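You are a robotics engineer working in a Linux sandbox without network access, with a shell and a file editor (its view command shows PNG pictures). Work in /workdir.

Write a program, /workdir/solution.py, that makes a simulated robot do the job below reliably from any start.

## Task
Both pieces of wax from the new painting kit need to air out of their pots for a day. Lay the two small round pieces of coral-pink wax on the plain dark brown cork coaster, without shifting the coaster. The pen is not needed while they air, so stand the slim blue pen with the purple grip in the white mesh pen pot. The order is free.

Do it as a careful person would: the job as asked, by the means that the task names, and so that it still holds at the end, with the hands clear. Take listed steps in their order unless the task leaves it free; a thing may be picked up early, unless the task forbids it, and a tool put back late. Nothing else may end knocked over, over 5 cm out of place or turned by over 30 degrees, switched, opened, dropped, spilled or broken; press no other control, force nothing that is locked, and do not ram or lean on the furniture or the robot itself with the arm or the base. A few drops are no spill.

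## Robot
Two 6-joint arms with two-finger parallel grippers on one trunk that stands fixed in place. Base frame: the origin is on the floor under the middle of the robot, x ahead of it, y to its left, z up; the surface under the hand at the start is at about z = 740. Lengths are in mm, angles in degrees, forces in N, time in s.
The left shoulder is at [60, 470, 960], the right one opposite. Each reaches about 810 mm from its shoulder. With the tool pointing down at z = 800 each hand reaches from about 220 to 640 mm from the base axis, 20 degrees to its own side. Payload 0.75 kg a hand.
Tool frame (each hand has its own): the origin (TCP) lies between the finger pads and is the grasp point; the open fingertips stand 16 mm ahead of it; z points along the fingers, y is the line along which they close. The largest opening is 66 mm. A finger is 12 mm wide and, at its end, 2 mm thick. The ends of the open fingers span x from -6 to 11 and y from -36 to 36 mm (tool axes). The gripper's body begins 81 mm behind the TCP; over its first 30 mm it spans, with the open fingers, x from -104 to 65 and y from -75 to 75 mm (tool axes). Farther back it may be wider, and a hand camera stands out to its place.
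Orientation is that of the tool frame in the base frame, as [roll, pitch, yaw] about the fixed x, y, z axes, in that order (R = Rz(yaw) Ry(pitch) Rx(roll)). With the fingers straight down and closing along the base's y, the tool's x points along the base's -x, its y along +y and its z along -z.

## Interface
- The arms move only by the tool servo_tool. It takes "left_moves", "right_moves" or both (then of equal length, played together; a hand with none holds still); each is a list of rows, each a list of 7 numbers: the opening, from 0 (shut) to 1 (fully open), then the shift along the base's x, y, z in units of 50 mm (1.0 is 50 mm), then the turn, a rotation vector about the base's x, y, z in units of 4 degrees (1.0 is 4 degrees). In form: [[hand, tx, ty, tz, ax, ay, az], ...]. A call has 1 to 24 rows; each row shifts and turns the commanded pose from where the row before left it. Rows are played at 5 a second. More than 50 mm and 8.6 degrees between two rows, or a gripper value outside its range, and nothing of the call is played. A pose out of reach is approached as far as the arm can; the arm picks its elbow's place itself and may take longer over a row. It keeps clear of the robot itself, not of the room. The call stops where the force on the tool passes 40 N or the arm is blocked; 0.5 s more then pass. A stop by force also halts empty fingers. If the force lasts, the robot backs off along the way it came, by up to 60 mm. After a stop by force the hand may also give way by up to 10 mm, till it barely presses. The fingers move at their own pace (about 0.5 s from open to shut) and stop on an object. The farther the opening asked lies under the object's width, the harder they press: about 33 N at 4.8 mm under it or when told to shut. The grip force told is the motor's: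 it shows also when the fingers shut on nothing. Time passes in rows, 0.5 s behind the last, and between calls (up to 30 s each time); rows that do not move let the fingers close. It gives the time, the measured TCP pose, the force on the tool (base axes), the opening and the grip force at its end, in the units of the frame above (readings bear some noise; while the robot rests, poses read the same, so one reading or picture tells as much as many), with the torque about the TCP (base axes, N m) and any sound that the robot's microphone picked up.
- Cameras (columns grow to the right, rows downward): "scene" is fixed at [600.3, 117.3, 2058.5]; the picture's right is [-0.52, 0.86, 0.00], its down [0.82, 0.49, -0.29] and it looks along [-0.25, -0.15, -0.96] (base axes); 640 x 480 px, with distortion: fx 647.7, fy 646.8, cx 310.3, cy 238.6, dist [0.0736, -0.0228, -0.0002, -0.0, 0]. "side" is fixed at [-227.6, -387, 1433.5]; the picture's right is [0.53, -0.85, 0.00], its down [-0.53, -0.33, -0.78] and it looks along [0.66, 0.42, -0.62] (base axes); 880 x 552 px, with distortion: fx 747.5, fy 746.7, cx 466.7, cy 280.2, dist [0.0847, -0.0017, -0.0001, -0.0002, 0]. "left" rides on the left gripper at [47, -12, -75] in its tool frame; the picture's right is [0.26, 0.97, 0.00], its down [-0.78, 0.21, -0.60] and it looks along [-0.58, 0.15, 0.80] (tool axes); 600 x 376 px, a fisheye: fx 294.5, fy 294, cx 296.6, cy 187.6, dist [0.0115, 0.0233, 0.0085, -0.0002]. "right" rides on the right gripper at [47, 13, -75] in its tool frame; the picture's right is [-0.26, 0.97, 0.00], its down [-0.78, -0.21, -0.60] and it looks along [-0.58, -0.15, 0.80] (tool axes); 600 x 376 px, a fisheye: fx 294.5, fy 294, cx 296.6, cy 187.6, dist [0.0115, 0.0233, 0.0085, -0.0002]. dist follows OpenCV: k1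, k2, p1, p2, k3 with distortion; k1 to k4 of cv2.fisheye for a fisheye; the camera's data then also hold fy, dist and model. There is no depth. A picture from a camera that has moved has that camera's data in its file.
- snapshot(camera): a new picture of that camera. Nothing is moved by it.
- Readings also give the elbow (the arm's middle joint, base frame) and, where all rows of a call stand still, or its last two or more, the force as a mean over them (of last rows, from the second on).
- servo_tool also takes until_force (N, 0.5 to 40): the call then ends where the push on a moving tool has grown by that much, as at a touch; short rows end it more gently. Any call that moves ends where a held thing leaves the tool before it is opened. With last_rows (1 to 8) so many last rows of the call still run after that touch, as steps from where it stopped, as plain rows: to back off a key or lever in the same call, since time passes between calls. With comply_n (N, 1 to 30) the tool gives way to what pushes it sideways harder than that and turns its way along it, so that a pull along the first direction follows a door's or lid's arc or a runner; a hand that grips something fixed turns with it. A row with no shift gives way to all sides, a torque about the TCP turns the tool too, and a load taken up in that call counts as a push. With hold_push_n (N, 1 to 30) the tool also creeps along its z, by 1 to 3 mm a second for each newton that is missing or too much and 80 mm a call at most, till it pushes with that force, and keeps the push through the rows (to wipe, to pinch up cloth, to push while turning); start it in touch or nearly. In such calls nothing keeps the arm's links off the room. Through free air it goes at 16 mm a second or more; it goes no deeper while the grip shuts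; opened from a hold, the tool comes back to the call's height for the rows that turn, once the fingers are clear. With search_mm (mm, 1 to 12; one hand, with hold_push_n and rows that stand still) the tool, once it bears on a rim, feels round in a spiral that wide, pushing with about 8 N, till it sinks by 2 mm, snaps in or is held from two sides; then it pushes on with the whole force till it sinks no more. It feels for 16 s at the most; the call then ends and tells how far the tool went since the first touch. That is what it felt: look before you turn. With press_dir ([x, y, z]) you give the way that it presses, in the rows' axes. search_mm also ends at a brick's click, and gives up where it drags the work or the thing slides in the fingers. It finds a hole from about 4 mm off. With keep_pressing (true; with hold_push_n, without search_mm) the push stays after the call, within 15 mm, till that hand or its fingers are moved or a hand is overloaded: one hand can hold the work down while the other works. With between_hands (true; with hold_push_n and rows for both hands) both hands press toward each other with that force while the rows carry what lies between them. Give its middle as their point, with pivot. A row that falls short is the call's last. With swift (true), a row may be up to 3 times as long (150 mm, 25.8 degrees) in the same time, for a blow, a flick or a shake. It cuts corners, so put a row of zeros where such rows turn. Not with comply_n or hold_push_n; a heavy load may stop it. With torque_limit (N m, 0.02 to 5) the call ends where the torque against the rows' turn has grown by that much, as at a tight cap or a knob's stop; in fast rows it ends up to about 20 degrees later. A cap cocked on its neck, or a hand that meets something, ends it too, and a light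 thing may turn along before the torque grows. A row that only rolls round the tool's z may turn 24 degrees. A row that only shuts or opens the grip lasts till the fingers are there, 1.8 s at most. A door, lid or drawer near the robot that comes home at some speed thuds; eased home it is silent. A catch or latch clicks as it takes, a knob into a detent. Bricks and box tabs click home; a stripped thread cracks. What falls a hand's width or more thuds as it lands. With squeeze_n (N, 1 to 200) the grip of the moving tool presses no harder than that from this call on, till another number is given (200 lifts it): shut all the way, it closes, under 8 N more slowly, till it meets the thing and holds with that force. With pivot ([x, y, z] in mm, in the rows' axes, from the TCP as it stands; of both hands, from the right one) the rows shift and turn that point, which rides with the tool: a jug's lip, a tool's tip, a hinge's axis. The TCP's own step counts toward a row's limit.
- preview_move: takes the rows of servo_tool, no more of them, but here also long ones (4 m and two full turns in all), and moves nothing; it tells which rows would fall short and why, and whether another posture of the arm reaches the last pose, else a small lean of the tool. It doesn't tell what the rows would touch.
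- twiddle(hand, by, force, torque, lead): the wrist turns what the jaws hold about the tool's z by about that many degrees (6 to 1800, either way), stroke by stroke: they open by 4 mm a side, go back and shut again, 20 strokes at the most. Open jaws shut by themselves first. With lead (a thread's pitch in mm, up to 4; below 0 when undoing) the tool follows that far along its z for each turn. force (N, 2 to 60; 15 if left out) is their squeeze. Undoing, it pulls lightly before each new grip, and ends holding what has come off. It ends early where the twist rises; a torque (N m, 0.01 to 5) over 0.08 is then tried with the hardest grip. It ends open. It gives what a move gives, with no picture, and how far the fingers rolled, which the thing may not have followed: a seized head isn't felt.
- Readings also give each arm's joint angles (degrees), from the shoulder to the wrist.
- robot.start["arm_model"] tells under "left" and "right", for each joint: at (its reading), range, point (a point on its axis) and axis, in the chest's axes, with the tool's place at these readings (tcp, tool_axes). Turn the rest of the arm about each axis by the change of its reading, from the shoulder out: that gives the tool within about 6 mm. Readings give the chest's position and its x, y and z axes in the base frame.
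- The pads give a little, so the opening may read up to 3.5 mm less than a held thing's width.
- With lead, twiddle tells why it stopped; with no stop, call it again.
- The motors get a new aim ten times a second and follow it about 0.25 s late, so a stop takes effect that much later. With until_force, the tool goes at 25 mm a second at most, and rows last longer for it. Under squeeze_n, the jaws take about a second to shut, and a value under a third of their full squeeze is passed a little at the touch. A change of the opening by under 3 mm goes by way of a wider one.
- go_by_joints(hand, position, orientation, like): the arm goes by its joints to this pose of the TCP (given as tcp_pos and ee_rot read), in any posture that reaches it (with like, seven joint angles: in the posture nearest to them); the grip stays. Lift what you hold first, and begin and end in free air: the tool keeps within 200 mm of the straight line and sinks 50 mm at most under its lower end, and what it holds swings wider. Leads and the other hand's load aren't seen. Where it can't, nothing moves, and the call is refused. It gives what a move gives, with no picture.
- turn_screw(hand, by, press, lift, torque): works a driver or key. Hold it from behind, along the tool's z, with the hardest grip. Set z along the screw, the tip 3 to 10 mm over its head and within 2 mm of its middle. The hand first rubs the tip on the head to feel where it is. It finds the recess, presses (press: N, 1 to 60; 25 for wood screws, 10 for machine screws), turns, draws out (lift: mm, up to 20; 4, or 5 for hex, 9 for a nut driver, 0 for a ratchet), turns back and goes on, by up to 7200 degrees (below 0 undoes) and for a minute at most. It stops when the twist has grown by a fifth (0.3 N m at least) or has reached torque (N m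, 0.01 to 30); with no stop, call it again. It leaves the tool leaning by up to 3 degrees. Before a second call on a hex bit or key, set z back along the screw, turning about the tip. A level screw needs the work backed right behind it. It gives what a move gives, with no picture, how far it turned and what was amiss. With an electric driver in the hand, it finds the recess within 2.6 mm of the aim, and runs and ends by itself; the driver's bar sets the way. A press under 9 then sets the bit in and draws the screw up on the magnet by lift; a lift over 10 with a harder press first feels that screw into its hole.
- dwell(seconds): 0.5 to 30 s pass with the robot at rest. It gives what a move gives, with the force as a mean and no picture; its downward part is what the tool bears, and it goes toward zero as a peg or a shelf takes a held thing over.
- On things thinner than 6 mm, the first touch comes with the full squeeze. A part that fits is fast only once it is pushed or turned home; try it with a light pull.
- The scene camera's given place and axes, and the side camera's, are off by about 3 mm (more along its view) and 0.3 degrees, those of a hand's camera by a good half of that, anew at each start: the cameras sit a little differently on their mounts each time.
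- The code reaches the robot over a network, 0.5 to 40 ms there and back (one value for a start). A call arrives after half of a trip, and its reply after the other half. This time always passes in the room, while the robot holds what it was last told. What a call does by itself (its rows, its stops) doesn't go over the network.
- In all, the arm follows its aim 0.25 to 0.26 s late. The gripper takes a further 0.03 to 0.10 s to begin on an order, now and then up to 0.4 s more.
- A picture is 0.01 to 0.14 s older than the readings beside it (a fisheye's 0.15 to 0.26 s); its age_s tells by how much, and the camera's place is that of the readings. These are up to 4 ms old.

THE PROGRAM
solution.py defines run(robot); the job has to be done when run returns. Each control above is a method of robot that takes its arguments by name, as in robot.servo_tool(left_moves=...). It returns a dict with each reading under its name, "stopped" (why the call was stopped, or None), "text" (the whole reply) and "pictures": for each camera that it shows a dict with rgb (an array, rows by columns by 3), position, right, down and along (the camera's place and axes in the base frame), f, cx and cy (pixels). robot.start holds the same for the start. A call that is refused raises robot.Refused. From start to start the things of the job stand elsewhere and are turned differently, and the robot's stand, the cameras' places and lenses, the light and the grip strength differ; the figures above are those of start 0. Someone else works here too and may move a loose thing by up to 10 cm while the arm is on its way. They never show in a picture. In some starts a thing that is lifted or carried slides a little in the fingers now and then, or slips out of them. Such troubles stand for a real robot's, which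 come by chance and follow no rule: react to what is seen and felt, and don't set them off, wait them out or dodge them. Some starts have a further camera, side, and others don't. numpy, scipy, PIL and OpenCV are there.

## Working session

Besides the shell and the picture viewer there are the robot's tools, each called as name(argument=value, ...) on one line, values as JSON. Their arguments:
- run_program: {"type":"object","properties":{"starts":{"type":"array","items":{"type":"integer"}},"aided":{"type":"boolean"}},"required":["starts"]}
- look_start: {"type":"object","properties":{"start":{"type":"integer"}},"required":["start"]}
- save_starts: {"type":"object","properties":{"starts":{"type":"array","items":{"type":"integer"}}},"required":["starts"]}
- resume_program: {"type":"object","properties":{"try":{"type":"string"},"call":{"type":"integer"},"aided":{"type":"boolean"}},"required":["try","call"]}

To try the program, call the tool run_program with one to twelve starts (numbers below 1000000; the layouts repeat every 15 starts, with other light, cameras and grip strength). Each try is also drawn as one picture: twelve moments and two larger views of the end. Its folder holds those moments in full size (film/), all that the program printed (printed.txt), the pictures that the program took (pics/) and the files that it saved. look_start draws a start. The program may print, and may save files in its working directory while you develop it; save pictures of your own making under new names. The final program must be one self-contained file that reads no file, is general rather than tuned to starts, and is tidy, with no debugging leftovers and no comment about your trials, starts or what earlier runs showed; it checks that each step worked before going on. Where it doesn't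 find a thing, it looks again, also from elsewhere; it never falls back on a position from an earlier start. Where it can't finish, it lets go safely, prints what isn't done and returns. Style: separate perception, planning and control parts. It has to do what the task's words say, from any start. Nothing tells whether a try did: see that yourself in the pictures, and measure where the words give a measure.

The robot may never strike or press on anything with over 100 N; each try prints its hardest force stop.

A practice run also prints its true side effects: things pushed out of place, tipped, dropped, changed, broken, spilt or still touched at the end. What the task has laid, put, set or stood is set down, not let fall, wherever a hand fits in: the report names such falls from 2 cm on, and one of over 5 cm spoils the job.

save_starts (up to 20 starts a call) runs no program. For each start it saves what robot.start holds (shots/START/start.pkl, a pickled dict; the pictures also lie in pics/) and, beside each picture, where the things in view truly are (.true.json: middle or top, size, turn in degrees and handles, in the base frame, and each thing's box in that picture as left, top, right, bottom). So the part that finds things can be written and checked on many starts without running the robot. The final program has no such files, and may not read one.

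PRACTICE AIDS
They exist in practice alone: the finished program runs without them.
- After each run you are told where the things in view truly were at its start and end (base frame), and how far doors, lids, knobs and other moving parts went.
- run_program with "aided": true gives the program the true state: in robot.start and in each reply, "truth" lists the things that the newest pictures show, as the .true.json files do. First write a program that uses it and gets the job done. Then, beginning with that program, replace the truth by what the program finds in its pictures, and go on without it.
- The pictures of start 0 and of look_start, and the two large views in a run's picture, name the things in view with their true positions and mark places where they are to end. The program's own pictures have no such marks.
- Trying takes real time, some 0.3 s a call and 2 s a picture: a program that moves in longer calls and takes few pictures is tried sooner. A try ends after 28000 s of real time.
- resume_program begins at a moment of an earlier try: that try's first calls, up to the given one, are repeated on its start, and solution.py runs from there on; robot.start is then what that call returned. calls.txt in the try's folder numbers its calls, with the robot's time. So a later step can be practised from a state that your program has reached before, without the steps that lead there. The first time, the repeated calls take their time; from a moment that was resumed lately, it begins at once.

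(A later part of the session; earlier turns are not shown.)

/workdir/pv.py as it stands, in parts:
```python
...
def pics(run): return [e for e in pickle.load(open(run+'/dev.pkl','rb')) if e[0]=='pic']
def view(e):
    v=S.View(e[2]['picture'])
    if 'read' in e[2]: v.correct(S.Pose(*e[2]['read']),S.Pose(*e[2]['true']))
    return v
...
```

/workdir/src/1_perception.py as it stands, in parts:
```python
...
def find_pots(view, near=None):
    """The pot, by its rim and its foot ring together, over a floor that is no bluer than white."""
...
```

```bash
cd /workdir && cat src/2_planning.py
```

```text
# ================================================================ planning

# The robot keeps its hands out of a zone round its own platform.
PLATFORM_EDGE, PLATFORM_TOP = 200.0, 822.0
TALLEST_CLUTTER = 40.0
WAX_LEANS = (0.0, 8.0, 16.0, 24.0, 32.0)
YAW_OFFSETS = np.arange(-90.0, 91.0, 15.0)
PEN_LEANS = (-30.0, -24.0, -17.0, -10.0)
PEN_TILT = 19.0
# The station gripped, the end that goes down, the hand's yaw against the pen, and a cost.
PEN_HOLDS = (-25.0, PEN_BACK, 180.0, 0.0), (41.0, PEN_TIP, 0.0, 1.5)
BETWEEN_ARMS, DETOUR_COST = (300.0, 0.0), 7.0
LOOKOUT_HEIGHT = 220.0


class Grip(NamedTuple):
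    """How to take a thing and to let it go."""
    opening: float  # as the fingers come down round it
    leeway: tuple  # how far they may be off: along their faces, across them, and in height
    force: float
    widths: tuple  # between which the opening shows that it is held
    release: float  # the opening that frees it


WAX_GRIP = Grip(46.0, (3.5, 6.0, 8.0), 15.0, (19.0, 28.0), 36.0)
PEN_GRIP = Grip(36.0, (4.0, 6.0, 8.0), 30.0, (4.0, 16.0), 24.0)


def tool_axes(yaw, lean):
    """Fingers down but leaning toward yaw; the hand's camera is on the side away from yaw."""
    return turn("z", yaw) @ turn("y", 180.0 - lean)


@functools.cache
def hand_points(opening):
    """Points on the outside of the fingers, and on the underside of the gripper's body and camera."""
    fingers = [(x, side * (opening / 2 + 2 + 0.45 * back), 16 - back) for back in range(0, 81, 5)
               for x in (-3 - 0.2 * back, 7 + 0.29 * back) for side in (-1, 1)]
    rail = itertools.product((-30, 30), (-75, -38, 0, 38, 75), [-81])
    mounts = itertools.product((-104, -68, 65), (-30, 0, 30), [-81])
    return np.array([*fingers, *rail, *mounts, (52, 0, -66)], float)


class Arm:
    """An arm's kinematics.

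    A posture is the waist's angle, the wrist's place out from and above the shoulder,
    and the roll, bend and roll of the wrist.
    """

    WRIST_AXES = np.array([[0.0, 0.0, -1.0], [0.0, 1.0, 0.0], [1.0, 0.0, 0.0]])

    def __init__(self, start, side):
        model = start["arm_model"][side]
        shoulder, elbow, wrist = (np.array(model["point"][joint]) for joint in (1, 3, 5))
        self.side, self.shoulder = side, shoulder + start["chest position"]
        self.upper, self.fore, self.hand = np.linalg.norm(np.diff([shoulder, elbow, wrist, model["tcp"]], axis=0), axis=1)
        self.longest = self.upper + self.fore - 16.0
        self.outward = np.sign(self.shoulder[1])
        self.rest = Pose(self.shoulder + [240.0, 0.0, 40.0], tool_axes(0.0, 0.0))

    def waist(self, pose):
        return bearing(pose.at([0.0, 0.0, -self.hand]) - self.shoulder)

    def forearm(self, waist, out, up):
        span = np.hypot(out, up)
        cosine = (self.fore ** 2 + span ** 2 - self.upper ** 2) / (2 * self.fore * span)
        return turn("z", waist) @ turn("y", np.degrees(np.arccos(min(cosine, 1.0)) - np.arctan2(up, out)))

    def posture(self, pose):
        x, y, up = pose.at([0.0, 0.0, -self.hand]) - self.shoulder
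        placed = bearing([x, y]), np.hypot(x, y), up
        wrist = self.forearm(*placed).T @ pose.axes @ self.WRIST_AXES
        return np.append(placed, Rotation.from_matrix(wrist).as_euler("XYX", degrees=True))

    def pose(self, posture):
        waist, out, up = posture[:3]
        axes = self.forearm(waist, out, up) @ turn("XYX", posture[3:]) @ self.WRIST_AXES.T
        return Pose(self.shoulder + out * direction(waist) + up * UP + self.hand * axes[:, 2], axes)

    def within_reach(self, pose):
        """The pose, drawn toward the shoulder at its own height as far as the arm needs."""
        waist, out, up = self.posture(pose)[:3]
        return pose.moved(-max(0.0, out - np.sqrt(max(self.longest ** 2 - up ** 2, 0.0))) * direction(waist))

    def strain(self, pose):
        """How awkward a pose is for the arm; infinite if it can't be held."""
        _, out, up, twist, bend, roll = self.posture(pose)
        span = np.hypot(out, up)
        if not (230 < span < self.longest + 0.1 and 14 < bend < 118 and abs(twist) < 125 and abs(roll) < 162):
            return np.inf
        return ((max(0.0, span - 530) / 22) ** 2 + (max(0.0, 38 - bend) / 10) ** 2
                + (twist / 60) ** 2 + (roll / 90) ** 2)

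    def line(self, start, goal):
        """Closely spaced poses on a straight way."""
        shift, rotation = start.way_to(goal)
        return [self.within_reach(start.moved(part * shift, part * rotation)) for part in np.linspace(0, 1, 41)]

    def swing(self, start, goal):
        """Closely spaced poses on a way through the postures between two, which doesn't sag."""
        postures = np.linspace(self.posture(start), self.posture(goal), 121)
        floors = np.linspace(start.place[2], goal.place[2], len(postures))
        poses = [self.pose(posture) for posture in postures]
        return [self.within_reach(pose.moved(max(0.0, floor - pose.place[2]) * UP))
                for pose, floor in zip(poses, floors)]

    def raised_by_shoulder(self, pose, height):
        """The pose that results when the shoulder joint alone lifts or lowers the tool a little."""
        outward = direction(self.waist(pose))
        lever = pose.place - self.shoulder
        rotation = np.degrees(height / (lever @ outward)) * np.cross(outward, UP)
        return pose.moved(turn_matrix(rotation) @ lever - lever, rotation)


@dataclass
class Approach:
    """A way for the hand to come down on a point.

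    Point and yaw are given in an anchor's frame. The load, if any, is the place
    in the tool frame that is to meet the point instead of the fingertips.
    """
    arm: Arm
    anchor: Sighting
    point: np.ndarray
    yaw: float
    lean: float
    cost: float = np.inf
    load: np.ndarray = None

    def pose(self, height, seen=None):
        """The tool's pose with the fingertips or the load so high over the point, which stays in view."""
        anchor = seen or self.anchor
        yaw = anchor.heading + self.yaw
        axes = tool_axes(yaw, self.lean)
        if self.load is None:
            toe = axes @ (FINGERTIP.mean(0) + [0.12 * self.lean, 0.0, 0.0])
            toe[2] = (FINGERTIP @ axes[2]).min()
        else:
            toe = axes @ self.load
        back = max(height - 15.0, 0.0) * np.tan(np.radians(max(self.lean, 0.0))) * direction(yaw)
        return Pose(anchor.pose.at(self.point) - toe + height * UP - back, axes)

    def lookout(self):
        return self.pose(LOOKOUT_HEIGHT)


@dataclass
class Insertion:
    """A way to bring the pen into the pot; foot is the station of the end that goes down."""
    arm: Arm
    pot: Sighting
    yaw: float
    foot: float
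    cost: float = np.inf

    def lookout(self, side=1.0):
        """A pose from which the hand's camera sees the pot to one side of the held pen."""
        behind = turn("z", self.yaw) @ [-76.0, 55.0 * side * self.arm.outward, POT_HEIGHT + 125.0]
        return Pose(self.pot.place + behind, tool_axes(self.yaw, 25.0))

    def pose(self, height, held, seen=None):
        """The tool's pose with the foot of the held pen so high over the table, its top tilted from the hand."""
        foot, middle = (held.at([s, 0.0, PEN_AXIS_HEIGHT + PEN_SLOPE * s]) for s in (self.foot, 0.0))
        axes = tool_axes(self.yaw, bearing((foot - middle)[[2, 0]]) - PEN_TILT)
        back = 16.0 * max(0.0, 1 - height / POT_HEIGHT) * direction(self.yaw)
        return Pose((seen or self.pot).place + height * UP - back - axes @ foot, axes)

    def lowest(self, held):
        """The least height of the foot at which the opened fingers still clear the rim."""
        points = self.pose(POT_FLOOR, held).at(hand_points(PEN_GRIP.release)) - self.pot.place
        over_rim = np.abs(np.hypot(points[:, 0], points[:, 1]) - POT_RADIUS) < 5.0
        return POT_FLOOR + np.max(POT_HEIGHT + 4.0 - points[over_rim, 2], initial=0.0)


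class Step(NamedTuple):
    """One thing to be taken up and brought somewhere; onward is the cost of what is then left to do with it."""
    take: Approach
    bring: object
    onward: float = 0.0

    @property
    def cost(self):
        return self.take.cost + self.bring.cost + self.onward


def cheapest(options):
    best = min(filter(None, options), key=lambda option: option.cost, default=None)
    return best if best and np.isfinite(best.cost) else None


class Planner:
    """Chooses arm, yaw and lean for each step on a mapped table, avoiding the ways that have failed before."""

    def __init__(self, arms, table, failed):
        self.arms, self.table = arms, table
        self.failed = [(way.arm, way.lookout()) for way in failed]

    def steps(self):
        """The steps that can be done now, the awkward piece of wax first and the pen last."""
        table = self.table
        waxes = [self.wax_step(wax) for wax in table.waxes if table.coaster and not table.laid(wax)]
        pens = [self.pen_step(table.pen)] if table.pen and table.pot else []
        return sorted(filter(None, waxes), key=lambda step: -step.cost) + list(filter(None, pens))

    def distrust(self, way):
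        gaps = (way.lookout().way_to(pose) for arm, pose in self.failed if arm is way.arm)
        return 4.0 * sum(np.linalg.norm(shift) < 40 and np.linalg.norm(rotation) < 20 for shift, rotation in gaps)

    def crowding(self, points, room):
        """How near points of the hand come to other things; infinite if they would hit one."""
        to_platform, to_pot = np.maximum(points[:, 0] - PLATFORM_EDGE, points[:, 2] - PLATFORM_TOP).min(), np.inf
        if self.table.pot:
            top = TABLE_Z + (PEN_BACK - PEN_TIP if self.table.pen_in_pot else POT_HEIGHT)
            to_pot = np.maximum(apart(points, self.table.pot.place) - POT_RADIUS, points[:, 2] - top).min()
        if to_platform < 0.0 or to_pot < 8.0:
            return np.inf
        likely_hit = np.interp(points[:, 2] - TABLE_Z, [12.0, 20.0, TALLEST_CLUTTER + 10], [1.0, 0.2, 0.0])
        return ((max(0.0, 12.0 - to_platform) / 7) ** 2 + (max(0.0, 35.0 - to_pot) / 8) ** 2
                + np.max(likely_hit * (np.maximum(10.0 - room(points), 0) / 2) ** 2))

    def rated(self, approach, opening, room, dislike=0.0):
        arm, low = approach.arm, approach.pose(0.0)
        cost = arm.strain(low)
        if np.isfinite(cost):
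            high, points = arm.within_reach(approach.pose(60.0)), hand_points(opening)
            cost = (max(cost, arm.strain(high)) + dislike + self.distrust(approach)
                    + self.crowding(np.concatenate([low.at(points), high.at(points)]), room))
        return replace(approach, cost=cost)

    def round_approaches(self, anchor, points, opening, room):
        """For each arm and lean, the best approach to any of some points, where the yaw is free."""
        return [cheapest(self.rated(Approach(arm, anchor, point, bearing(anchor.place - arm.shoulder) + offset, lean),
                                    opening, room, (lean / 14) ** 2) for point in points for offset in YAW_OFFSETS)
                for arm in self.arms for lean in WAX_LEANS]

    def coaster_spots(self, wax):
        """Where on the coaster a piece may go so that both have room."""
        coaster = self.table.coaster
        on_top = COASTER_HEIGHT * UP
        for other in self.table.waxes:
            offset = self.table.from_coaster(other)
            if other is not wax and offset < COASTER_RADIUS:
                out = min((COASTER_RADIUS + WAX_RADIUS - offset) / 2, COASTER_RADIUS - WAX_RADIUS - 2)
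                return [on_top + out * direction(bearing(coaster.place - other.place))]
        return [on_top + (COASTER_RADIUS + WAX_RADIUS) / 3 * direction(angle) for angle in range(0, 360, 45)]

    def wax_step(self, wax):
        """Bring a piece to the coaster, by way of a bare spot between the arms if that is easier."""
        def best(takes, brings):
            return cheapest(Step(take, bring) for take, bring in zip(takes, brings) if take and bring)

        table, middle = self.table, [np.zeros(3)]
        room, on_coaster = table.room(without=[wax]), table.room(without=[wax, table.coaster])
        takes = self.round_approaches(wax, middle, WAX_GRIP.opening, on_coaster if wax.place[2] > TABLE_Z else room)
        brings = self.round_approaches(table.coaster, self.coaster_spots(wax), WAX_GRIP.release, on_coaster)
        cells = table.GRID.reshape(-1, 2)
        bare = cells[np.argmax(np.minimum(room(cells), 45.0) - 0.2 * apart(cells, BETWEEN_ARMS))]
        stops = self.round_approaches(Sighting("spot", np.append(bare, TABLE_Z)), middle, WAX_GRIP.opening, room)
        first, second = best(takes, stops), best(stops, brings)
        return cheapest([best(takes, brings), first and second and first._replace(onward=DETOUR_COST + second.cost)])

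    def insertion(self, take, foot):
        """The best way into the pot with the pen taken so."""
        arm, pot = take.arm, self.table.pot
        held = take.anchor.pose.inside(take.pose(0.0))
        ways = [Insertion(arm, pot, bearing(pot.place - arm.shoulder) + offset, foot) for offset in YAW_OFFSETS]
        for way in ways:
            poses = arm.within_reach(way.lookout()), way.pose(POT_HEIGHT + 25.0, held), way.pose(POT_FLOOR, held)
            way.cost = max(map(arm.strain, poses)) + self.distrust(way)
        return cheapest(ways)

    def pen_step(self, pen):
        """Bring the pen into the pot, first laying it in a handier way if that is easier.

        For the pot it is taken near one end, with the fingers leaning toward the other, which will go down.
        """
        room, holds = self.table.room(without=[pen]), []
        for arm, (station, foot, yaw, dislike), lean in itertools.product(self.arms, PEN_HOLDS, PEN_LEANS):
            take = Approach(arm, pen, np.array([station, 0.0, 0.0]), yaw, lean)
            holds.append((take, self.insertion(take, foot), dislike + ((lean - PEN_LEANS[0]) / 9) ** 2))

        def into_pot(anchor):
            return cheapest(Step(self.rated(replace(take, anchor=anchor), PEN_GRIP.opening, room, dislike), bring)
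                            for take, bring, dislike in holds if bring)

        steps = [into_pot(pen)]
        if steps[0] is None or steps[0].cost > DETOUR_COST:
            takes = self.pen_takes(pen, room)
            for spot in pen_spots(room):
                onward = into_pot(spot)
                steps += [Step(take, self.rated(replace(take, anchor=spot), PEN_GRIP.opening, room),
                               DETOUR_COST + onward.cost + apart(spot.place, pen.place) / 200)
                          for take in takes if onward]
        return cheapest(steps)

    def pen_takes(self, pen, room):
        """The few best ways to take the pen in order to lay it elsewhere."""
        ways = itertools.product(self.arms, (-25.0, -10.0, 15.0, 41.0), (0.0, 180.0), np.arange(-30.0, 31.0, 10.0))
        takes = [self.rated(Approach(arm, pen, np.array([station, 0.0, 0.0]), yaw, lean), PEN_GRIP.opening, room,
                            (lean / 25) ** 2 + ((station + 10) / 30) ** 2) for arm, station, yaw, lean in ways]
        return sorted(takes, key=lambda take: take.cost)[:6]


def pen_spots(room):
    """Bare places for the pen to lie in."""
    spots = (Sighting("spot", np.array([x, y, TABLE_Z]), heading) for x in (300.0, 350.0, 400.0)
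             for y in np.arange(-300.0, 301.0, 60.0) for heading in range(0, 360, 45))
    return [spot for spot in spots if room(spot.pose.at(PEN_LINE)).min() > 28.0]


def lookouts(arms, table):
    """Poses from which the hands' cameras search the table, those nearest the pot first."""
    poses = [(arm, Pose(arm.shoulder + out * direction(-arm.outward * angle) + 70.0 * UP,
                        tool_axes(-arm.outward * angle, 12.0)))
             for arm in arms for angle in (15.0, 50.0) for out in (320.0, 520.0)]
    return sorted(poses, key=lambda way: apart(way[1].place, table.pot.place) if table.pot else 0.0)
```

```bash
cd /workdir && cat src/3_control.py src/4_job.py
```

```text
# ================================================================= control

ROW_SHIFT, ROW_TURN, ROWS_PER_CALL = 30.0, 6.0, 24
CREEP, LEAST_FRICTION, TOUCH_FORCE = 1.5, 5.0, 3.5


class Hand:
    """Moves one soft arm to true poses, and feels and looks with it."""

    def __init__(self, robot, arm):
        self.robot, self.arm, self.side = robot, arm, arm.side
        self.reading = robot.start
        self.command, self.lag = self.read_pose, (np.zeros(3), np.zeros(3))
        self.calibration = Calibration(arm.waist)
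        self.friction, self.touch_height = [], 3.0
        self.asked_opening, self.grip, self.held = FULL_OPENING, None, None

    @property
    def read_pose(self):
        return Pose(np.array(self.reading[f"{self.side}_tcp_pos"]), turn("xyz", self.reading[f"{self.side}_ee_rot"]))

    @property
    def pose(self):
        return self.calibration.true(self.read_pose)

    @property
    def opening(self):
        return self.reading[f"{self.side}_opening"]

    @property
    def push(self):
        return self.reading[f"{self.side}_force"][2]

    def play(self, poses, **options):
        """Command one pose a row; to be stopped, to fall short or to lose what is held is a setback."""
        for first in range(0, len(poses), ROWS_PER_CALL):
            way = [self.command, *poses[first:first + ROWS_PER_CALL]]
            steps = (before.way_to(after) for before, after in zip(way, way[1:]))
            rows = [[self.asked_opening / FULL_OPENING, *(shift / 50).tolist(), *(rotation / 4).tolist()]
                    for shift, rotation in steps]
            try:
                self.reading = self.robot.servo_tool(**{f"{self.side}_moves": rows}, **options)
            except self.robot.Refused as refusal:
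                raise Setback(f"a move was refused: {refusal}") from refusal
            stopped = self.reading["stopped"] or ("out of reach" in self.reading["text"] and "a move fell short")
            self.command = self.read_pose if stopped else way[-1]
            if self.grip and self.opening < self.grip.widths[0]:
                self.grip = None
                raise Setback("what was held has left the fingers")
            if stopped:
                raise Setback(stopped)

    def follow(self, way):
        """Play a closely spaced way in rows of even length, and come to rest."""
        steps = [before.way_to(after) for before, after in zip(way, way[1:])]
        lengths = np.cumsum([0.0] + [max(np.linalg.norm(shift) / ROW_SHIFT, np.linalg.norm(rotation) / ROW_TURN)
                                     for shift, rotation in steps])
        ends = np.searchsorted(lengths, np.linspace(0, lengths[-1], int(lengths[-1]) + 2)[1:-1])
        self.play([way[end] for end in ends] + [way[-1]] * 2)

    def command_for(self, goal):
        return self.arm.within_reach(self.calibration.read(goal).moved(*self.lag))

    def swing(self, goal):
        self.follow(self.arm.swing(self.command, self.command_for(goal)))

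    def move(self, goal):
        self.follow(self.arm.line(self.command, self.command_for(goal)))

    def descend(self, goal):
        """Move down, and note how the tool trails its command, as it will on the rest of the way down."""
        self.move(goal)
        self.lag = self.read_pose.way_to(self.command)
        self.friction = [*self.friction[-2:], self.push]

    def rise_to(self, z):
        if z > self.pose.place[2]:
            self.move(self.pose.moved((z - self.pose.place[2]) * UP))

    def nod(self, *steps):
        """Go up or down by the shoulder alone, so that the other joints' friction neither shows nor drags the tool."""
        self.play([self.arm.raised_by_shoulder(self.command, height) for height in np.cumsum(steps)])

    def creep(self, goal, before, beyond=0.0, step=CREEP):
        """Creep down from before a goal to beyond it, unless the tool is borne up; whether it is."""
        self.descend(self.arm.raised_by_shoulder(goal, before))
        heights = [self.pose.place[2]]
        for _ in range(int((before + beyond + 25.0) / step)):
            if heights[-1] < goal.place[2] - beyond + step / 2:
                return False
            self.nod(-step)
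            heights.append(self.pose.place[2])
            stalled = len(heights) > 2 and heights[-3] - heights[-1] < 0.7 * step
            if stalled and self.push > max(np.median(self.friction), LEAST_FRICTION) + TOUCH_FORCE:
                return True
        raise Setback("the hand doesn't come down")

    def relax(self):
        """Stop pressing after a touch; the joints' friction keeps the tool where it is."""
        self.nod(8.0)

    def ease_off(self):
        """Rise from a touch until the tool is just free."""
        start = self.read_pose.place[2]
        self.relax()
        for _ in range(25):
            if self.read_pose.place[2] - start >= 1.0:
                return
            self.nod(CREEP)
        raise Setback("the hand doesn't come free")

    def lift(self):
        self.nod(8.0, 8.0, 8.0, 8.0)

    def open(self, opening):
        self.asked_opening, self.grip = opening, None
        self.play([self.command] * 2)

    def close(self, grip, thing, point):
        """Grip a thing at a point of it, which centres and squares it, and note its pose in the tool frame."""
        held = thing.pose.inside(self.pose)
        pinched = held.at(point) * [1.0, 0.0, 1.0]
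        if thing.kind == "pen":
            along = held.axes[:, 0] * [1.0, 0.0, 1.0]
            held = held.moved(0.0, np.degrees(np.cross(held.axes[:, 0], along)))
        self.held = held.moved(pinched - held.at(point))
        self.asked_opening = 0.0
        self.play([self.command] * 3, squeeze_n=grip.force)
        if not grip.widths[0] <= self.opening <= grip.widths[1]:
            width = self.opening
            self.open(grip.opening)
            raise Setback(f"the fingers shut to {width:.0f} mm")
        self.grip = grip

    def view(self):
        view = take_view(self.robot, self.side)
        view.correct(self.read_pose, self.pose)
        return view

    def calibrate(self, landmarks):
        """Find the hand's true pose anew from the mapped things in its view."""
        self.calibration = Calibration(self.arm.waist)
        view = self.view()
        for within in (60.0, 25.0):
            before = self.pose
            sightings = [(mapped, find_near(view, mapped, within + mapped.doubt)) for mapped in landmarks]
            self.calibration.pairs = []
            self.calibration.refine(self.read_pose, view, [pair for pair in sightings if pair[1]])
            view.correct(before, self.pose)

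    def sight(self, view, mapped, within):
        """Where a mapped thing is seen from this hand, which also refines the calibration; None if it isn't."""
        seen = find_near(view, mapped, within + mapped.doubt)
        if seen is None:
            return None
        in_tool = seen.pose.inside(self.pose)
        self.calibration.refine(self.read_pose, view, [(mapped, seen)])
        pose = in_tool.riding_on(self.pose)
        return replace(seen, place=pose.place, heading=bearing(pose.axes[:, 0]) if seen.kind == "pen" else 0.0)


def take_view(robot, camera):
    return View(robot.snapshot(camera=camera)["pictures"][camera])


# ================================================================= the job

MOST_STEPS, MOST_SETBACKS = 20, 7
CARRY_HEIGHT, RELEASE_HEIGHT = 60.0, 3.5
SAFE_Z = TABLE_Z + 235.0


def survey(robot, hands):
    """Map the table from overhead; look from elsewhere for whatever doesn't show there."""
    table = Table(take_view(robot, "scene"))
    if not table.complete:
        table = Table(take_view(robot, "scene"))
    if not table.complete and "side" in robot.start["pictures"]:
        table.add(take_view(robot, "side"), doubt=8.0)
    for arm, pose in lookouts(hands, table):
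        if table.complete:
            break
        hand = hands[arm]
        try:
            hand.swing(pose)
            hand.calibrate(table.landmarks)
            table.add(hand.view(), doubt=20.0)
        except Setback as setback:
            print(f"The search was cut short: {setback}")
        park(hand)
    return table


def look_at(hand, anchor):
    """Where the hand's camera shows a mapped thing; a bare spot is taken as mapped."""
    if anchor.kind == "spot":
        return anchor
    seen = hand.sight(hand.view(), anchor, 30.0) or hand.sight(hand.view(), anchor, 30.0)
    if seen is None:
        raise Setback(f"the {anchor.kind} is not where it was")
    return seen


def close_in(hand, approach, heights, seen=None):
    """Come down in stages, aiming anew at each on what the hand's camera shows; the last sighting."""
    for height in heights:
        hand.descend(approach.pose(height, seen))
        seen = look_at(hand, approach.anchor)
    return seen


def take(hand, table, approach):
    """Close the fingers on a lying thing, with their tips at the table, and lift it."""
    grip = PEN_GRIP if approach.anchor.kind == "pen" else WAX_GRIP
    hand.open(grip.opening)
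    hand.swing(approach.lookout())
    hand.calibrate(table.landmarks)
    seen, drift = None, np.zeros(3)
    for _ in range(3):
        seen = close_in(hand, approach, (100.0, 50.0, 25.0), seen)
        goal = approach.pose(hand.touch_height, seen)
        touched = hand.creep(goal.moved(-drift), before=8.0, beyond=9.0)
        early = hand.pose.place[2] - goal.place[2]
        hand.relax()
        seen = look_at(hand, approach.anchor)
        miss = hand.pose.place - approach.pose(3.0, seen).place
        fits = np.abs(turn("z", -seen.heading - approach.yaw) @ miss) < grip.leeway
        if touched and fits[1:].all():
            hand.touch_height += early
            if fits[0]:
                hand.close(grip, seen, approach.point)
                return hand.lift()
        drift[:2] += np.clip(0.5 * (miss - hand.arm.raised_by_shoulder(goal, early).place + goal.place)[:2], -3, 3)
        hand.lift()
        hand.move(approach.pose(140.0, seen))
    raise Setback(f"the fingers don't get round the {approach.anchor.kind}")


def carry_height(table, hand, goal):
    """Low, so that a slip does no harm, unless the pot is by the way."""
    if table.pot is None:
        return CARRY_HEIGHT
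    way = np.array([pose.place for pose in hand.arm.swing(hand.pose, hand.arm.within_reach(goal))])
    return CARRY_HEIGHT if apart(way, table.pot.place).min() > POT_RADIUS + 110 else CARRY_HEIGHT + POT_HEIGHT


def set_down(hand, table, approach, point):
    """Carry what is held to where an approach ends, lower its given point onto that, and let go."""
    approach = replace(approach, load=hand.held.at(point))
    above = approach.pose(carry_height(table, hand, approach.pose(CARRY_HEIGHT)))
    hand.rise_to(above.place[2])
    hand.swing(above)
    seen = close_in(hand, approach, (CARRY_HEIGHT - 20.0, 26.0), look_at(hand, approach.anchor))
    if hand.creep(approach.pose(RELEASE_HEIGHT, seen), before=11.0):
        hand.ease_off()
    hand.open(hand.grip.release)
    hand.lift()


def stand_pen(hand, insertion):
    """Lower the held pen into the pot and let go."""
    hand.rise_to(SAFE_Z)
    for side in (1.0, -1.0):
        hand.swing(insertion.lookout(side))
        view = hand.view()
        held, pot = find_held_pen(view, hand.pose, hand.held), hand.sight(view, insertion.pot, 30.0)
        if held and pot:
            break
    else:
        raise Setback("the pot is not where it was" if held else "the pen has turned in the fingers")
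    hand.move(insertion.pose(POT_HEIGHT + 50.0, held, pot))
    hand.descend(insertion.pose(POT_HEIGHT + 30.0, held, pot))
    if hand.creep(insertion.pose(POT_HEIGHT - 14.0, held, pot), before=28.0, step=4.0):
        raise Setback("the pen has met the rim")
    hand.descend(insertion.pose(32.0, held, pot))
    pot = find_rim(hand.view(), pot)
    if pot is None:
        raise Setback("the rim doesn't show round the pen")
    if hand.creep(insertion.pose(insertion.lowest(held), held, pot), before=12.0):
        hand.ease_off()
    hand.open(PEN_GRIP.release)
    hand.lift()
    hand.move(hand.pose.moved(-45.0 * hand.pose.axes[:, 2] + 20.0 * UP))


def carry_out(hand, table, step):
    """Do a step; the way that failed, if one did."""
    way = step.take
    try:
        take(hand, table, way)
        way = step.bring
        if isinstance(way, Insertion):
            stand_pen(hand, way)
        else:
            set_down(hand, table, way, step.take.point)
        return None
    except Setback as setback:
        print(f"Setback with the {step.take.anchor.kind}: {setback}")
        return way if hand.grip else step.take


def put_back(hand, table, origin):
    """Lay whatever is still held where it came from."""
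    for _ in range(3):
        if hand.grip is None:
            return
        try:
            hand.lift()
            if table.pot and apart(hand.pose.place, table.pot.place) < POT_RADIUS + 110:
                hand.rise_to(SAFE_Z + 25.0)
            set_down(hand, table, replace(origin, anchor=replace(origin.anchor, kind="spot")), origin.point)
        except Setback as setback:
            print(f"Putting it back was cut short: {setback}")


def park(hand):
    """Take a hand up and out of the overhead camera's view."""
    for _ in range(3):
        try:
            hand.rise_to(SAFE_Z)
            hand.swing(hand.arm.rest)
            return
        except Setback as setback:
            print(f"Parking was cut short: {setback}")


def undone(table):
    laid = sum(table.laid(wax) for wax in table.waxes)
    return ([f"{WAX_COUNT - laid} of the wax pieces not seen on the coaster"] * (laid < WAX_COUNT)
            + ["the pen not seen in the pot"] * (not table.pen_in_pot))


def run(robot):
    arms = [Arm(robot.start, side) for side in ("left", "right")]
    hands = {arm: Hand(robot, arm) for arm in arms}
    for hand in hands.values():
        park(hand)
    table, failed = survey(robot, hands), []
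    for _ in range(MOST_STEPS):
        steps = Planner(arms, table, failed).steps()
        if not steps or len(failed) >= MOST_SETBACKS:
            break
        step = steps[len(failed) // 2 % len(steps)]
        hand = hands[step.take.arm]
        failure = carry_out(hand, table, step)
        if failure:
            failed.append(failure)
            put_back(hand, table, step.take)
        park(hand)
        table = survey(robot, hands)
    print("Not done: " + "; ".join(undone(table)) if undone(table) else "Done.")
```

```bash
cd /workdir && cat dev.py build.sh lg.sh pott.py ed.py pv.py; ls runs
```

```text
# ---- development logging ----
import pickle as _pk
_LOG = []
_run = run
def _fmt(v): return np.array2string(np.asarray(v, float), precision=1, suppress_small=True, separator=',').replace(' ', '')
_OUT = []
def _say(*a): _OUT.append(' '.join(str(x) for x in a))
def _wrap(cls, name, after):
    f = getattr(cls, name)
    def g(self, *a, **k):
        try:
            r = f(self, *a, **k)
        except Setback as e:
            _say(name, 'SETBACK', e); raise
        after(self, r, *a, **k)
        return r
    setattr(cls, name, g)
def _tup(r): return ' '.join(str(x) for x in r) if r else r
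def _h(s): return f"{s.reading['clock']:.0f} {s.side[0]}"
def _mv(n):
    def after(s, r, goal):
        d, w = goal.way_to(s.pose)
        _say(_h(s), n, _fmt(goal.place), 'err', _fmt(d), _fmt(w), 'F', _fmt(s.reading[s.side + '_force']), 'op', s.opening)
    return after
_wrap(Hand, 'swing', _mv('swing')); _wrap(Hand, 'move', _mv('move'))
_wrap(Hand, 'creep', lambda s, r, *a, **k: _say(_h(s), 'creep', r, _fmt(s.pose.place), 'fric', _fmt(s.friction), 'dz', round(float(s.pose.place[2]-a[0].place[2]),1), 'tipz', round(float(s.pose.at(FINGERTIP)[:, 2].min()), 1), 'F', _fmt(s.reading[s.side + '_force'])))
_wrap(Hand, 'ease_off', lambda s, r, *a: _say(_h(s), 'eased', _fmt(s.pose.place)))
_wrap(Hand, 'lift', lambda s, r, *a: _say(_h(s), 'lifted', _fmt(s.pose.place), 'th', round(float(s.touch_height),1)))
_wrap(Hand, 'close', lambda s, r, *a: _say(_h(s), 'closed', s.opening, s.reading[s.side + '_finger_force'], _fmt(s.pose.place)))
_wrap(Hand, 'open', lambda s, r, *a: _say(_h(s), 'opened', s.opening, _fmt(s.pose.place)))
_wrap(Hand, 'calibrate', lambda s, r, *a: _say(_h(s), 'calib', _fmt(s.calibration.error), [p[3].kind for p in s.calibration.pairs]))
_wrap(Hand, 'sight', lambda s, r, v, m, w: _say(_h(s), 'sight', m.kind, _tup(r and (_fmt(r.place - m.place), round(float(r.heading - m.heading), 1), round(float(r.quality), 2), 'tool', _fmt(s.pose.local(r.place)))), 'cal', _fmt(s.calibration.error)))
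_pl = Hand.play
def _play(s, poses, **k):
    try: _pl(s, poses, **k)
    finally: _LOG.append(('play', s.side, s.reading['clock'], s.command.place, s.read_pose.place, s.reading[s.side + '_force'], s.opening, s.reading['stopped']))
Hand.play = _play
_hv = Hand.view
def _view(s):
    v = _hv(s); _LOG[-1][2].update(side=s.side, read=tuple(s.read_pose), true=tuple(s.pose), holding=s.grip and tuple(s.grip)); return v
Hand.view = _view
def take_view(robot, camera):
    r = robot.snapshot(camera=camera); _LOG.append(('pic', camera, dict(picture=r['pictures'][camera]))); _say('   pic', sum(e[0] == 'pic' for e in _LOG) - 1, camera)
    return View(r['pictures'][camera])
_fh = find_held_pen
def find_held_pen(view, tool, held):
    r = _fh(view, tool, held); _LOG[-1][2].update(held=tuple(held))
    _say('held pen', r and [_fmt(x) for x in held.way_to(r)]); return r
_fr = find_rim
def find_rim(view, pot):
    r = _fr(view, pot); _LOG[-1][2].update(pot=pot.place)
    _say('rim', r and (_fmt(r.place - pot.place), round(r.quality, 2))); return r
_sv = survey
def survey(robot, hands):
    t = _sv(robot, hands)
    _say('survey', *[f"{x.kind}{_fmt(x.place)}q{x.quality:.2f}" for x in t.landmarks + [t.pot] if x], t.pen and round(t.pen.heading), 'inpot', t.pen_in_pot); return t
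_tk = take
def take(hand, table, a):
    _say('TAKE', a.anchor.kind, hand.side, 'lean', a.lean, 'yaw', round(a.yaw + a.anchor.heading), _fmt(a.point), 'cost', round(a.cost, 1)); return _tk(hand, table, a)
def run(robot):
    try: _run(robot)
    finally:
        open('dev.txt', 'w').write('\n'.join(_OUT) + '\n'); _pk.dump(_LOG, open('dev.pkl', 'wb'))
#!/bin/sh
cd /workdir; cat src/[0-9]*.py > solution.py; cp solution.py clean.py
[ "$1" = dev ] && cat dev.py >> solution.py
python3 -c "import solution"
#!/bin/sh
# lg.sh run [pattern]: compact log with picture numbers folded in
awk '/^   pic/{p="#"$2" "; next} {print p $0; p=""}' runs/$1/dev.txt | grep -E "${2:-.}" | sed 's/ cal \[.*//; s/ op [0-9.]*$//' | cut -c1-150
import pv,clean as S,glob,numpy as np,sys
for r in sorted(glob.glob(sys.argv[1])):
    o=[]
    for e in pv.pics(r):
        if e[1]=='scene':
            v=pv.view(e); p=S.find_pots(v); t=S.Table(v); o.append(f"{p[0].quality if p else 0:.2f}{'' if t.complete else '!'}{'p' if t.pen_in_pot else ''}")
    print(r,*o)
def sub(f,*pairs):
    p=open(f).read()
    for a,b in pairs:
        assert a in p,(f,a)
        p=p.replace(a,b)
    open(f,'w').write(p)
"""pv.py run cols scale idx... : montage of logged pictures, with colour-mask outlines"""
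import sys,pickle,numpy as np,cv2,clean as S
def pics(run): return [e for e in pickle.load(open(run+'/dev.pkl','rb')) if e[0]=='pic']
def view(e):
    v=S.View(e[2]['picture'])
    if 'read' in e[2]: v.correct(S.Pose(*e[2]['read']),S.Pose(*e[2]['true']))
    return v
def draw(e,label,masks=True):
    im=e[2]['picture']['rgb'][:,:,::-1].copy(); v=view(e)
    if masks:
      for k,c in(('coral',(0,255,0)),('cork',(255,255,0)),('purple',(0,255,255)),('blue',(0,0,255))):
        cs,_=cv2.findContours(v.masks[k].astype(np.uint8),cv2.RETR_LIST,cv2.CHAIN_APPROX_NONE); cv2.drawContours(im,[x for x in cs if len(x)>8],-1,c,1)
    cv2.putText(im,str(label),(5,im.shape[0]-8),0,0.7,(0,255,0),2); return im
def montage(ims,cols,sc,out='v/a.png'):
    ims=[cv2.resize(i,None,fx=sc,fy=sc,interpolation=cv2.INTER_AREA if sc<1 else cv2.INTER_CUBIC) for i in ims]
    h=max(i.shape[0] for i in ims);w=max(i.shape[1] for i in ims);M=np.zeros(((len(ims)+cols-1)//cols*h,cols*w,3),np.uint8)
    for k,im in enumerate(ims): M[k//cols*h:k//cols*h+im.shape[0],k%cols*w:k%cols*w+im.shape[1]]=im
    cv2.imwrite(out,M)
if __name__=='__main__':
    P=pics(sys.argv[1]); montage([draw(P[int(k)],k) for k in sys.argv[4:]],int(sys.argv[2]),float(sys.argv[3]))
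002_start0
003_start0
003_start10
003_start9
004_start0
004_start15
004_start9
005_start0
006_start1
006_start2
006_start3
006_start4
007_start1
007_start2
007_start3
007_start4
007_start7
008_start7
009_start7
```

```bash
cd /workdir && cat > poth.py <<'E'
import pv,clean as S,glob,numpy as np,sys,time
for r in sorted(glob.glob(sys.argv[1])):
    P=pv.pics(r); pot=None
    for k,e in enumerate(P):
        if e[1]=='scene' and pot is None:
            p=S.find_pots(pv.view(e)); pot=p[0] if p else None
        if 'held' in e[2] and pot:
            t=time.time(); p=S.find_pots(pv.view(e),pot.place)
            print(r,k,p and (np.round(p[0].place-pot.place,1),round(p[0].quality,2)),round(time.time()-t,1))
E
python3 poth.py 'runs/00[567]*'; python3 pott.py 'runs/00[67]*'
```

```text
runs/005_start0 42 (array([-2. , -3.5,  4. ]), 0.6) 0.6
runs/006_start1 30 (array([-0.5, -0.5,  8. ]), 0.62) 0.6
runs/006_start2 30 (array([-0.5,  4. ,  8. ]), 0.59) 0.6
runs/006_start3 32 (array([ 1. , -6.5, 16. ]), 0.6) 0.6
runs/006_start4 34 (array([ 2.5, -5. , -4. ]), 0.51) 0.6
runs/007_start1 42 (array([ 5.5, -2. ,  0. ]), 0.55) 0.6
runs/007_start2 30 (array([-0.5,  2.5,  8. ]), 0.58) 0.6
runs/007_start3 40 (array([ 1., -2.,  4.]), 0.52) 0.6
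runs/007_start4 30 (array([  4. , -15.5,  16. ]), 0.57) 0.6
runs/006_start1 0.55 0.55 0.55 0.55 0.52p
runs/006_start2 0.58 0.58 0.58 0.58 0.56p
runs/006_start3 0.52 0.52 0.52 0.50p 0.49p
runs/006_start4 0.54 0.55 0.55 0.55 0.52p 0.53p 0.52p 0.51p 0.51p 0.52p
runs/007_start1 0.55 0.55 0.55 0.55 0.56 0.55 0.54p
runs/007_start2 0.58 0.58 0.58 0.58 0.56p
runs/007_start3 0.52 0.52 0.52 0.52 0.52 0.49p
runs/007_start4 0.54 0.54 0.55 0.54 0.56p 0.56p
runs/007_start7 0.61 0.61 0.61 0.61 0.61 0.61 0.61 0.61 0.61 0.61 0.61
```

```bash
cd /workdir && ./build.sh dev
```

```text
(no output)
```

run_program(starts=[7,5,6,8], aided=true)

```text
start 7: the program ran to its end; ended at 314 s after 286 calls; force stops 0; side effects: none; picture: runs/010_start7/film.png
truly, at the start (base frame, mm): piece of pink wax middle [300.0, 204.0, 743.0], turned -133.0 degrees; round cork coaster middle [418.0, 185.0, 742.0], turned -147.0 degrees; piece of pink wax middle [441.0, -34.0, 743.0], turned -49.0 degrees; blue drill pen middle [325.0, -125.0, 746.0], turned 145.0 degrees; pen pot top [497.0, -163.0, 744.0], turned 173.0 degrees; multi-placer of the blue drill pen middle [276.0, -90.0, 744.0], turned 145.0 degrees; pen pot middle [497.0, -163.0, 789.0], turned 173.0 degrees; pink drill pen middle [350.0, -300.0, 746.0], turned -90.0 degrees; multi-placer of the pink drill pen middle [350.0, -360.0, 744.0], turned -90.0 degrees; small glazed dish middle [502.0, 72.0, 748.0], turned -90.0 degrees; white drill tray middle [520.0, 185.0, 745.0], turned -96.0 degrees; clear wax pot middle [498.0, 290.0, 747.0], turned -90.0 degrees; red flat-backed gem middle [487.0, -343.0, 744.0], turned -90.0 degrees; lid of the clear wax pot middle [370.0, 400.0, 744.0], turned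 -90.0 degrees; green flat-backed gem middle [506.0, -346.0, 744.0], turned -90.0 degrees; blue flat-backed gem middle [491.0, -370.0, 744.0], turned -90.0 degrees
truly, at the end (base frame, mm): piece of pink wax middle [431.0, 175.0, 748.0], turned -95.0 degrees; round cork coaster middle [418.0, 185.0, 742.0], turned -147.0 degrees; piece of pink wax middle [405.0, 198.0, 748.0], turned 64.0 degrees; blue drill pen middle [503.0, -164.0, 799.0], turned 179.0 degrees; pen pot top [497.0, -163.0, 744.0], turned 173.0 degrees; lid of the clear wax pot middle [370.0, 400.0, 744.0], turned -90.0 degrees; lid of the clear wax pot middle [400.0, 450.0, 744.0], turned -90.0 degrees; multi-placer of the pink drill pen middle [350.0, -360.0, 744.0], turned -90.0 degrees; pink drill pen middle [350.0, -300.0, 746.0], turned -90.0 degrees; yellow flat-backed gem middle [494.0, -397.0, 744.0], turned -90.0 degrees; gummed plywood gem blank middle [510.0, -495.0, 742.0], turned -90.0 degrees; blue flat-backed gem middle [491.0, -370.0, 744.0], turned -90.0 degrees; orange flat-backed gem middle [513.0, -400.0, 744.0], turned -90.0 degrees; green drill tray middle [500.0, -370.0, 745.0], turned -82.0 degrees; red flat-backed gem middle [487.0, -343.0, 744.0], turned -90.0 degrees; purple flat-backed gem middle [510.0, -373.0, 744.0], turned -90.0 degrees
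truly, parts that move: upper arm of the tweezers turns from 0 (shut) to 3 (open) degrees: -0 at the start, -0 to -0 on the way, -0 at the end
Setback with the wax: the wax is not where it was
Setback with the pen: the rim doesn't show round the pen
Done.

start 5: the program ran to its end; ended at 308 s after 303 calls; force stops 0; side effects: none; picture: runs/010_start5/film.png
truly, at the start (base frame, mm): piece of pink wax middle [484.0, 287.0, 743.0], turned -114.0 degrees; round cork coaster middle [370.0, 129.0, 742.0], turned 172.0 degrees; piece of pink wax middle [405.0, -82.0, 743.0], turned -9.0 degrees; blue drill pen middle [290.0, -161.0, 746.0], turned -147.0 degrees; pen pot top [541.0, -220.0, 744.0], turned 107.0 degrees; pen pot middle [541.0, -220.0, 789.0], turned 107.0 degrees; multi-placer of the blue drill pen middle [239.0, -194.0, 743.0], turned -147.0 degrees; pink drill pen middle [400.0, -350.0, 746.0], turned -90.0 degrees; small glazed dish middle [552.0, 22.0, 748.0], turned -90.0 degrees; white drill tray middle [570.0, 135.0, 745.0], turned -96.0 degrees; multi-placer of the pink drill pen middle [400.0, -410.0, 744.0], turned -90.0 degrees; clear wax pot middle [548.0, 240.0, 747.0], turned -90.0 degrees; lid of the clear wax pot middle [420.0, 350.0, 744.0], turned -90.0 degrees; clear wax pot middle [565.0, 285.0, 747.0], turned -90.0 degrees; green drill tray middle [550.0, -420.0, 745.0], turned -82.0 degrees; lid of the clear wax pot middle [450.0, 400.0, 744.0], turned -90.0 degrees
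truly, at the end (base frame, mm): piece of pink wax middle [355.0, 142.0, 748.0], turned 162.0 degrees; round cork coaster middle [370.0, 129.0, 742.0], turned 172.0 degrees; piece of pink wax middle [381.0, 117.0, 748.0], turned -70.0 degrees; blue drill pen middle [550.0, -227.0, 796.0], turned -32.0 degrees; pen pot top [541.0, -221.0, 744.0], turned 106.0 degrees; multi-placer of the pink drill pen middle [400.0, -410.0, 744.0], turned -90.0 degrees; pink drill pen middle [400.0, -350.0, 746.0], turned -90.0 degrees; lid of the clear wax pot middle [450.0, 400.0, 744.0], turned -90.0 degrees; lid of the clear wax pot middle [420.0, 350.0, 744.0], turned -90.0 degrees; green drill tray middle [550.0, -420.0, 745.0], turned -82.0 degrees; gummed plywood gem blank middle [560.0, -545.0, 742.0], turned -90.0 degrees; multi-placer of the blue drill pen middle [573.0, -241.0, 850.0], turned -32.0 degrees; cream drawstring pouch middle [598.0, 378.0, 753.0]; pen pot middle [541.0, -221.0, 789.0], turned 106.0 degrees; clear wax pot middle [565.0, 285.0, 747.0], turned -90.0 degrees; drum of the roller middle [600.0, -645.0, 755.0], turned to 0.0 degrees (shut 0.0, open 360.0)
truly, parts that move: upper arm of the tweezers turns from 0 (shut) to 3 (open) degrees: -0 at the start, -0 to -0 on the way, -0 at the end; drum of the roller turns from 0 (shut) to 360 (open) degrees: 0 at the start, 0 to 0 on the way, 0 at the end
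Done.

start 6: the program ran to its end; ended at 142 s after 143 calls; force stops 0; side effects: none; picture: runs/010_start6/film.png
truly, at the start (base frame, mm): piece of pink wax middle [382.0, 267.0, 743.0], turned 158.0 degrees; round cork coaster middle [320.0, 139.0, 742.0], turned -117.0 degrees; piece of pink wax middle [300.0, -26.0, 743.0], turned -8.0 degrees; blue drill pen middle [266.0, -163.0, 746.0], turned -122.0 degrees; pen pot top [498.0, -201.0, 744.0], turned 1.0 degrees; pen pot middle [498.0, -201.0, 789.0], turned 1.0 degrees; clear wax pot middle [448.0, 240.0, 747.0], turned -90.0 degrees; white drill tray middle [470.0, 135.0, 745.0], turned -96.0 degrees; clear wax pot middle [465.0, 285.0, 747.0], turned -90.0 degrees; small glazed dish middle [452.0, 22.0, 748.0], turned -90.0 degrees; multi-placer of the blue drill pen middle [234.0, -214.0, 744.0], turned -122.0 degrees; lid of the clear wax pot middle [320.0, 350.0, 744.0], turned -90.0 degrees; pink drill pen middle [300.0, -350.0, 746.0], turned -90.0 degrees; long drawstring middle [538.0, 309.0, 747.0]; cream drawstring pouch middle [498.0, 378.0, 753.0]; red flat-backed gem middle [437.0, -393.0, 744.0], turned -90.0 degrees
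truly, at the end (base frame, mm): piece of pink wax middle [307.0, 158.0, 748.0], turned 122.0 degrees; round cork coaster middle [320.0, 139.0, 742.0], turned -117.0 degrees; piece of pink wax middle [327.0, 125.0, 748.0], turned 5.0 degrees; blue drill pen middle [498.0, -195.0, 799.0], turned -98.0 degrees; pen pot top [498.0, -201.0, 744.0], turned 1.0 degrees; multi-placer of the pink drill pen middle [300.0, -410.0, 744.0], turned -90.0 degrees; lid of the clear wax pot middle [350.0, 400.0, 744.0], turned -90.0 degrees; pink drill pen middle [300.0, -350.0, 746.0], turned -90.0 degrees; lid of the clear wax pot middle [320.0, 350.0, 744.0], turned -90.0 degrees; yellow flat-backed gem middle [444.0, -447.0, 744.0], turned -90.0 degrees; blue flat-backed gem middle [441.0, -420.0, 744.0], turned -90.0 degrees; red flat-backed gem middle [437.0, -393.0, 744.0], turned -90.0 degrees; green drill tray middle [450.0, -420.0, 745.0], turned -82.0 degrees; orange flat-backed gem middle [463.0, -450.0, 744.0], turned -90.0 degrees; purple flat-backed gem middle [460.0, -423.0, 744.0], turned -90.0 degrees; green flat-backed gem middle [456.0, -396.0, 744.0], turned -90.0 degrees
truly, parts that move: upper arm of the tweezers turns from 0 (shut) to 3 (open) degrees: -0 at the start, -0 to -0 on the way, -0 at the end
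Done.

start 8: the program ran to its end; ended at 141 s after 141 calls; force stops 0; side effects: none; picture: runs/010_start8/film.png
truly, at the start (base frame, mm): piece of pink wax middle [333.0, 220.0, 743.0], turned 56.0 degrees; round cork coaster middle [331.0, 104.0, 742.0], turned -7.0 degrees; piece of pink wax middle [325.0, -29.0, 743.0], turned 69.0 degrees; blue drill pen middle [318.0, -166.0, 746.0], turned 84.0 degrees; pen pot top [437.0, -195.0, 744.0], turned -46.0 degrees; clear wax pot middle [448.0, 240.0, 747.0], turned -90.0 degrees; pen pot middle [437.0, -195.0, 789.0], turned -46.0 degrees; white drill tray middle [470.0, 135.0, 745.0], turned -96.0 degrees; clear wax pot middle [465.0, 285.0, 747.0], turned -90.0 degrees; lid of the clear wax pot middle [320.0, 350.0, 744.0], turned -90.0 degrees; small glazed dish middle [452.0, 22.0, 748.0], turned -90.0 degrees; multi-placer of the blue drill pen middle [325.0, -106.0, 744.0], turned 84.0 degrees; long drawstring middle [538.0, 309.0, 747.0]; lid of the clear wax pot middle [350.0, 400.0, 744.0], turned -90.0 degrees; cream drawstring pouch middle [498.0, 378.0, 753.0]; pink drill pen middle [300.0, -350.0, 746.0], turned -90.0 degrees
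truly, at the end (base frame, mm): piece of pink wax middle [329.0, 123.0, 748.0], turned 78.0 degrees; round cork coaster middle [331.0, 104.0, 742.0], turned -7.0 degrees; piece of pink wax middle [333.0, 89.0, 748.0], turned 63.0 degrees; blue drill pen middle [439.0, -196.0, 792.0], turned -46.0 degrees; pen pot top [437.0, -195.0, 744.0], turned -46.0 degrees; multi-placer of the pink drill pen middle [300.0, -410.0, 744.0], turned -90.0 degrees; lid of the clear wax pot middle [350.0, 400.0, 744.0], turned -90.0 degrees; pink drill pen middle [300.0, -350.0, 746.0], turned -90.0 degrees; lid of the clear wax pot middle [320.0, 350.0, 744.0], turned -90.0 degrees; yellow flat-backed gem middle [444.0, -447.0, 744.0], turned -90.0 degrees; blue flat-backed gem middle [441.0, -420.0, 744.0], turned -90.0 degrees; red flat-backed gem middle [437.0, -393.0, 744.0], turned -90.0 degrees; green drill tray middle [450.0, -420.0, 745.0], turned -82.0 degrees; orange flat-backed gem middle [463.0, -450.0, 744.0], turned -90.0 degrees; purple flat-backed gem middle [460.0, -423.0, 744.0], turned -90.0 degrees; green flat-backed gem middle [456.0, -396.0, 744.0], turned -90.0 degrees
truly, parts that move: upper arm of the tweezers turns from 0 (shut) to 3 (open) degrees: -0 at the start, -0 to -0 on the way, -0 at the end
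Done.
```

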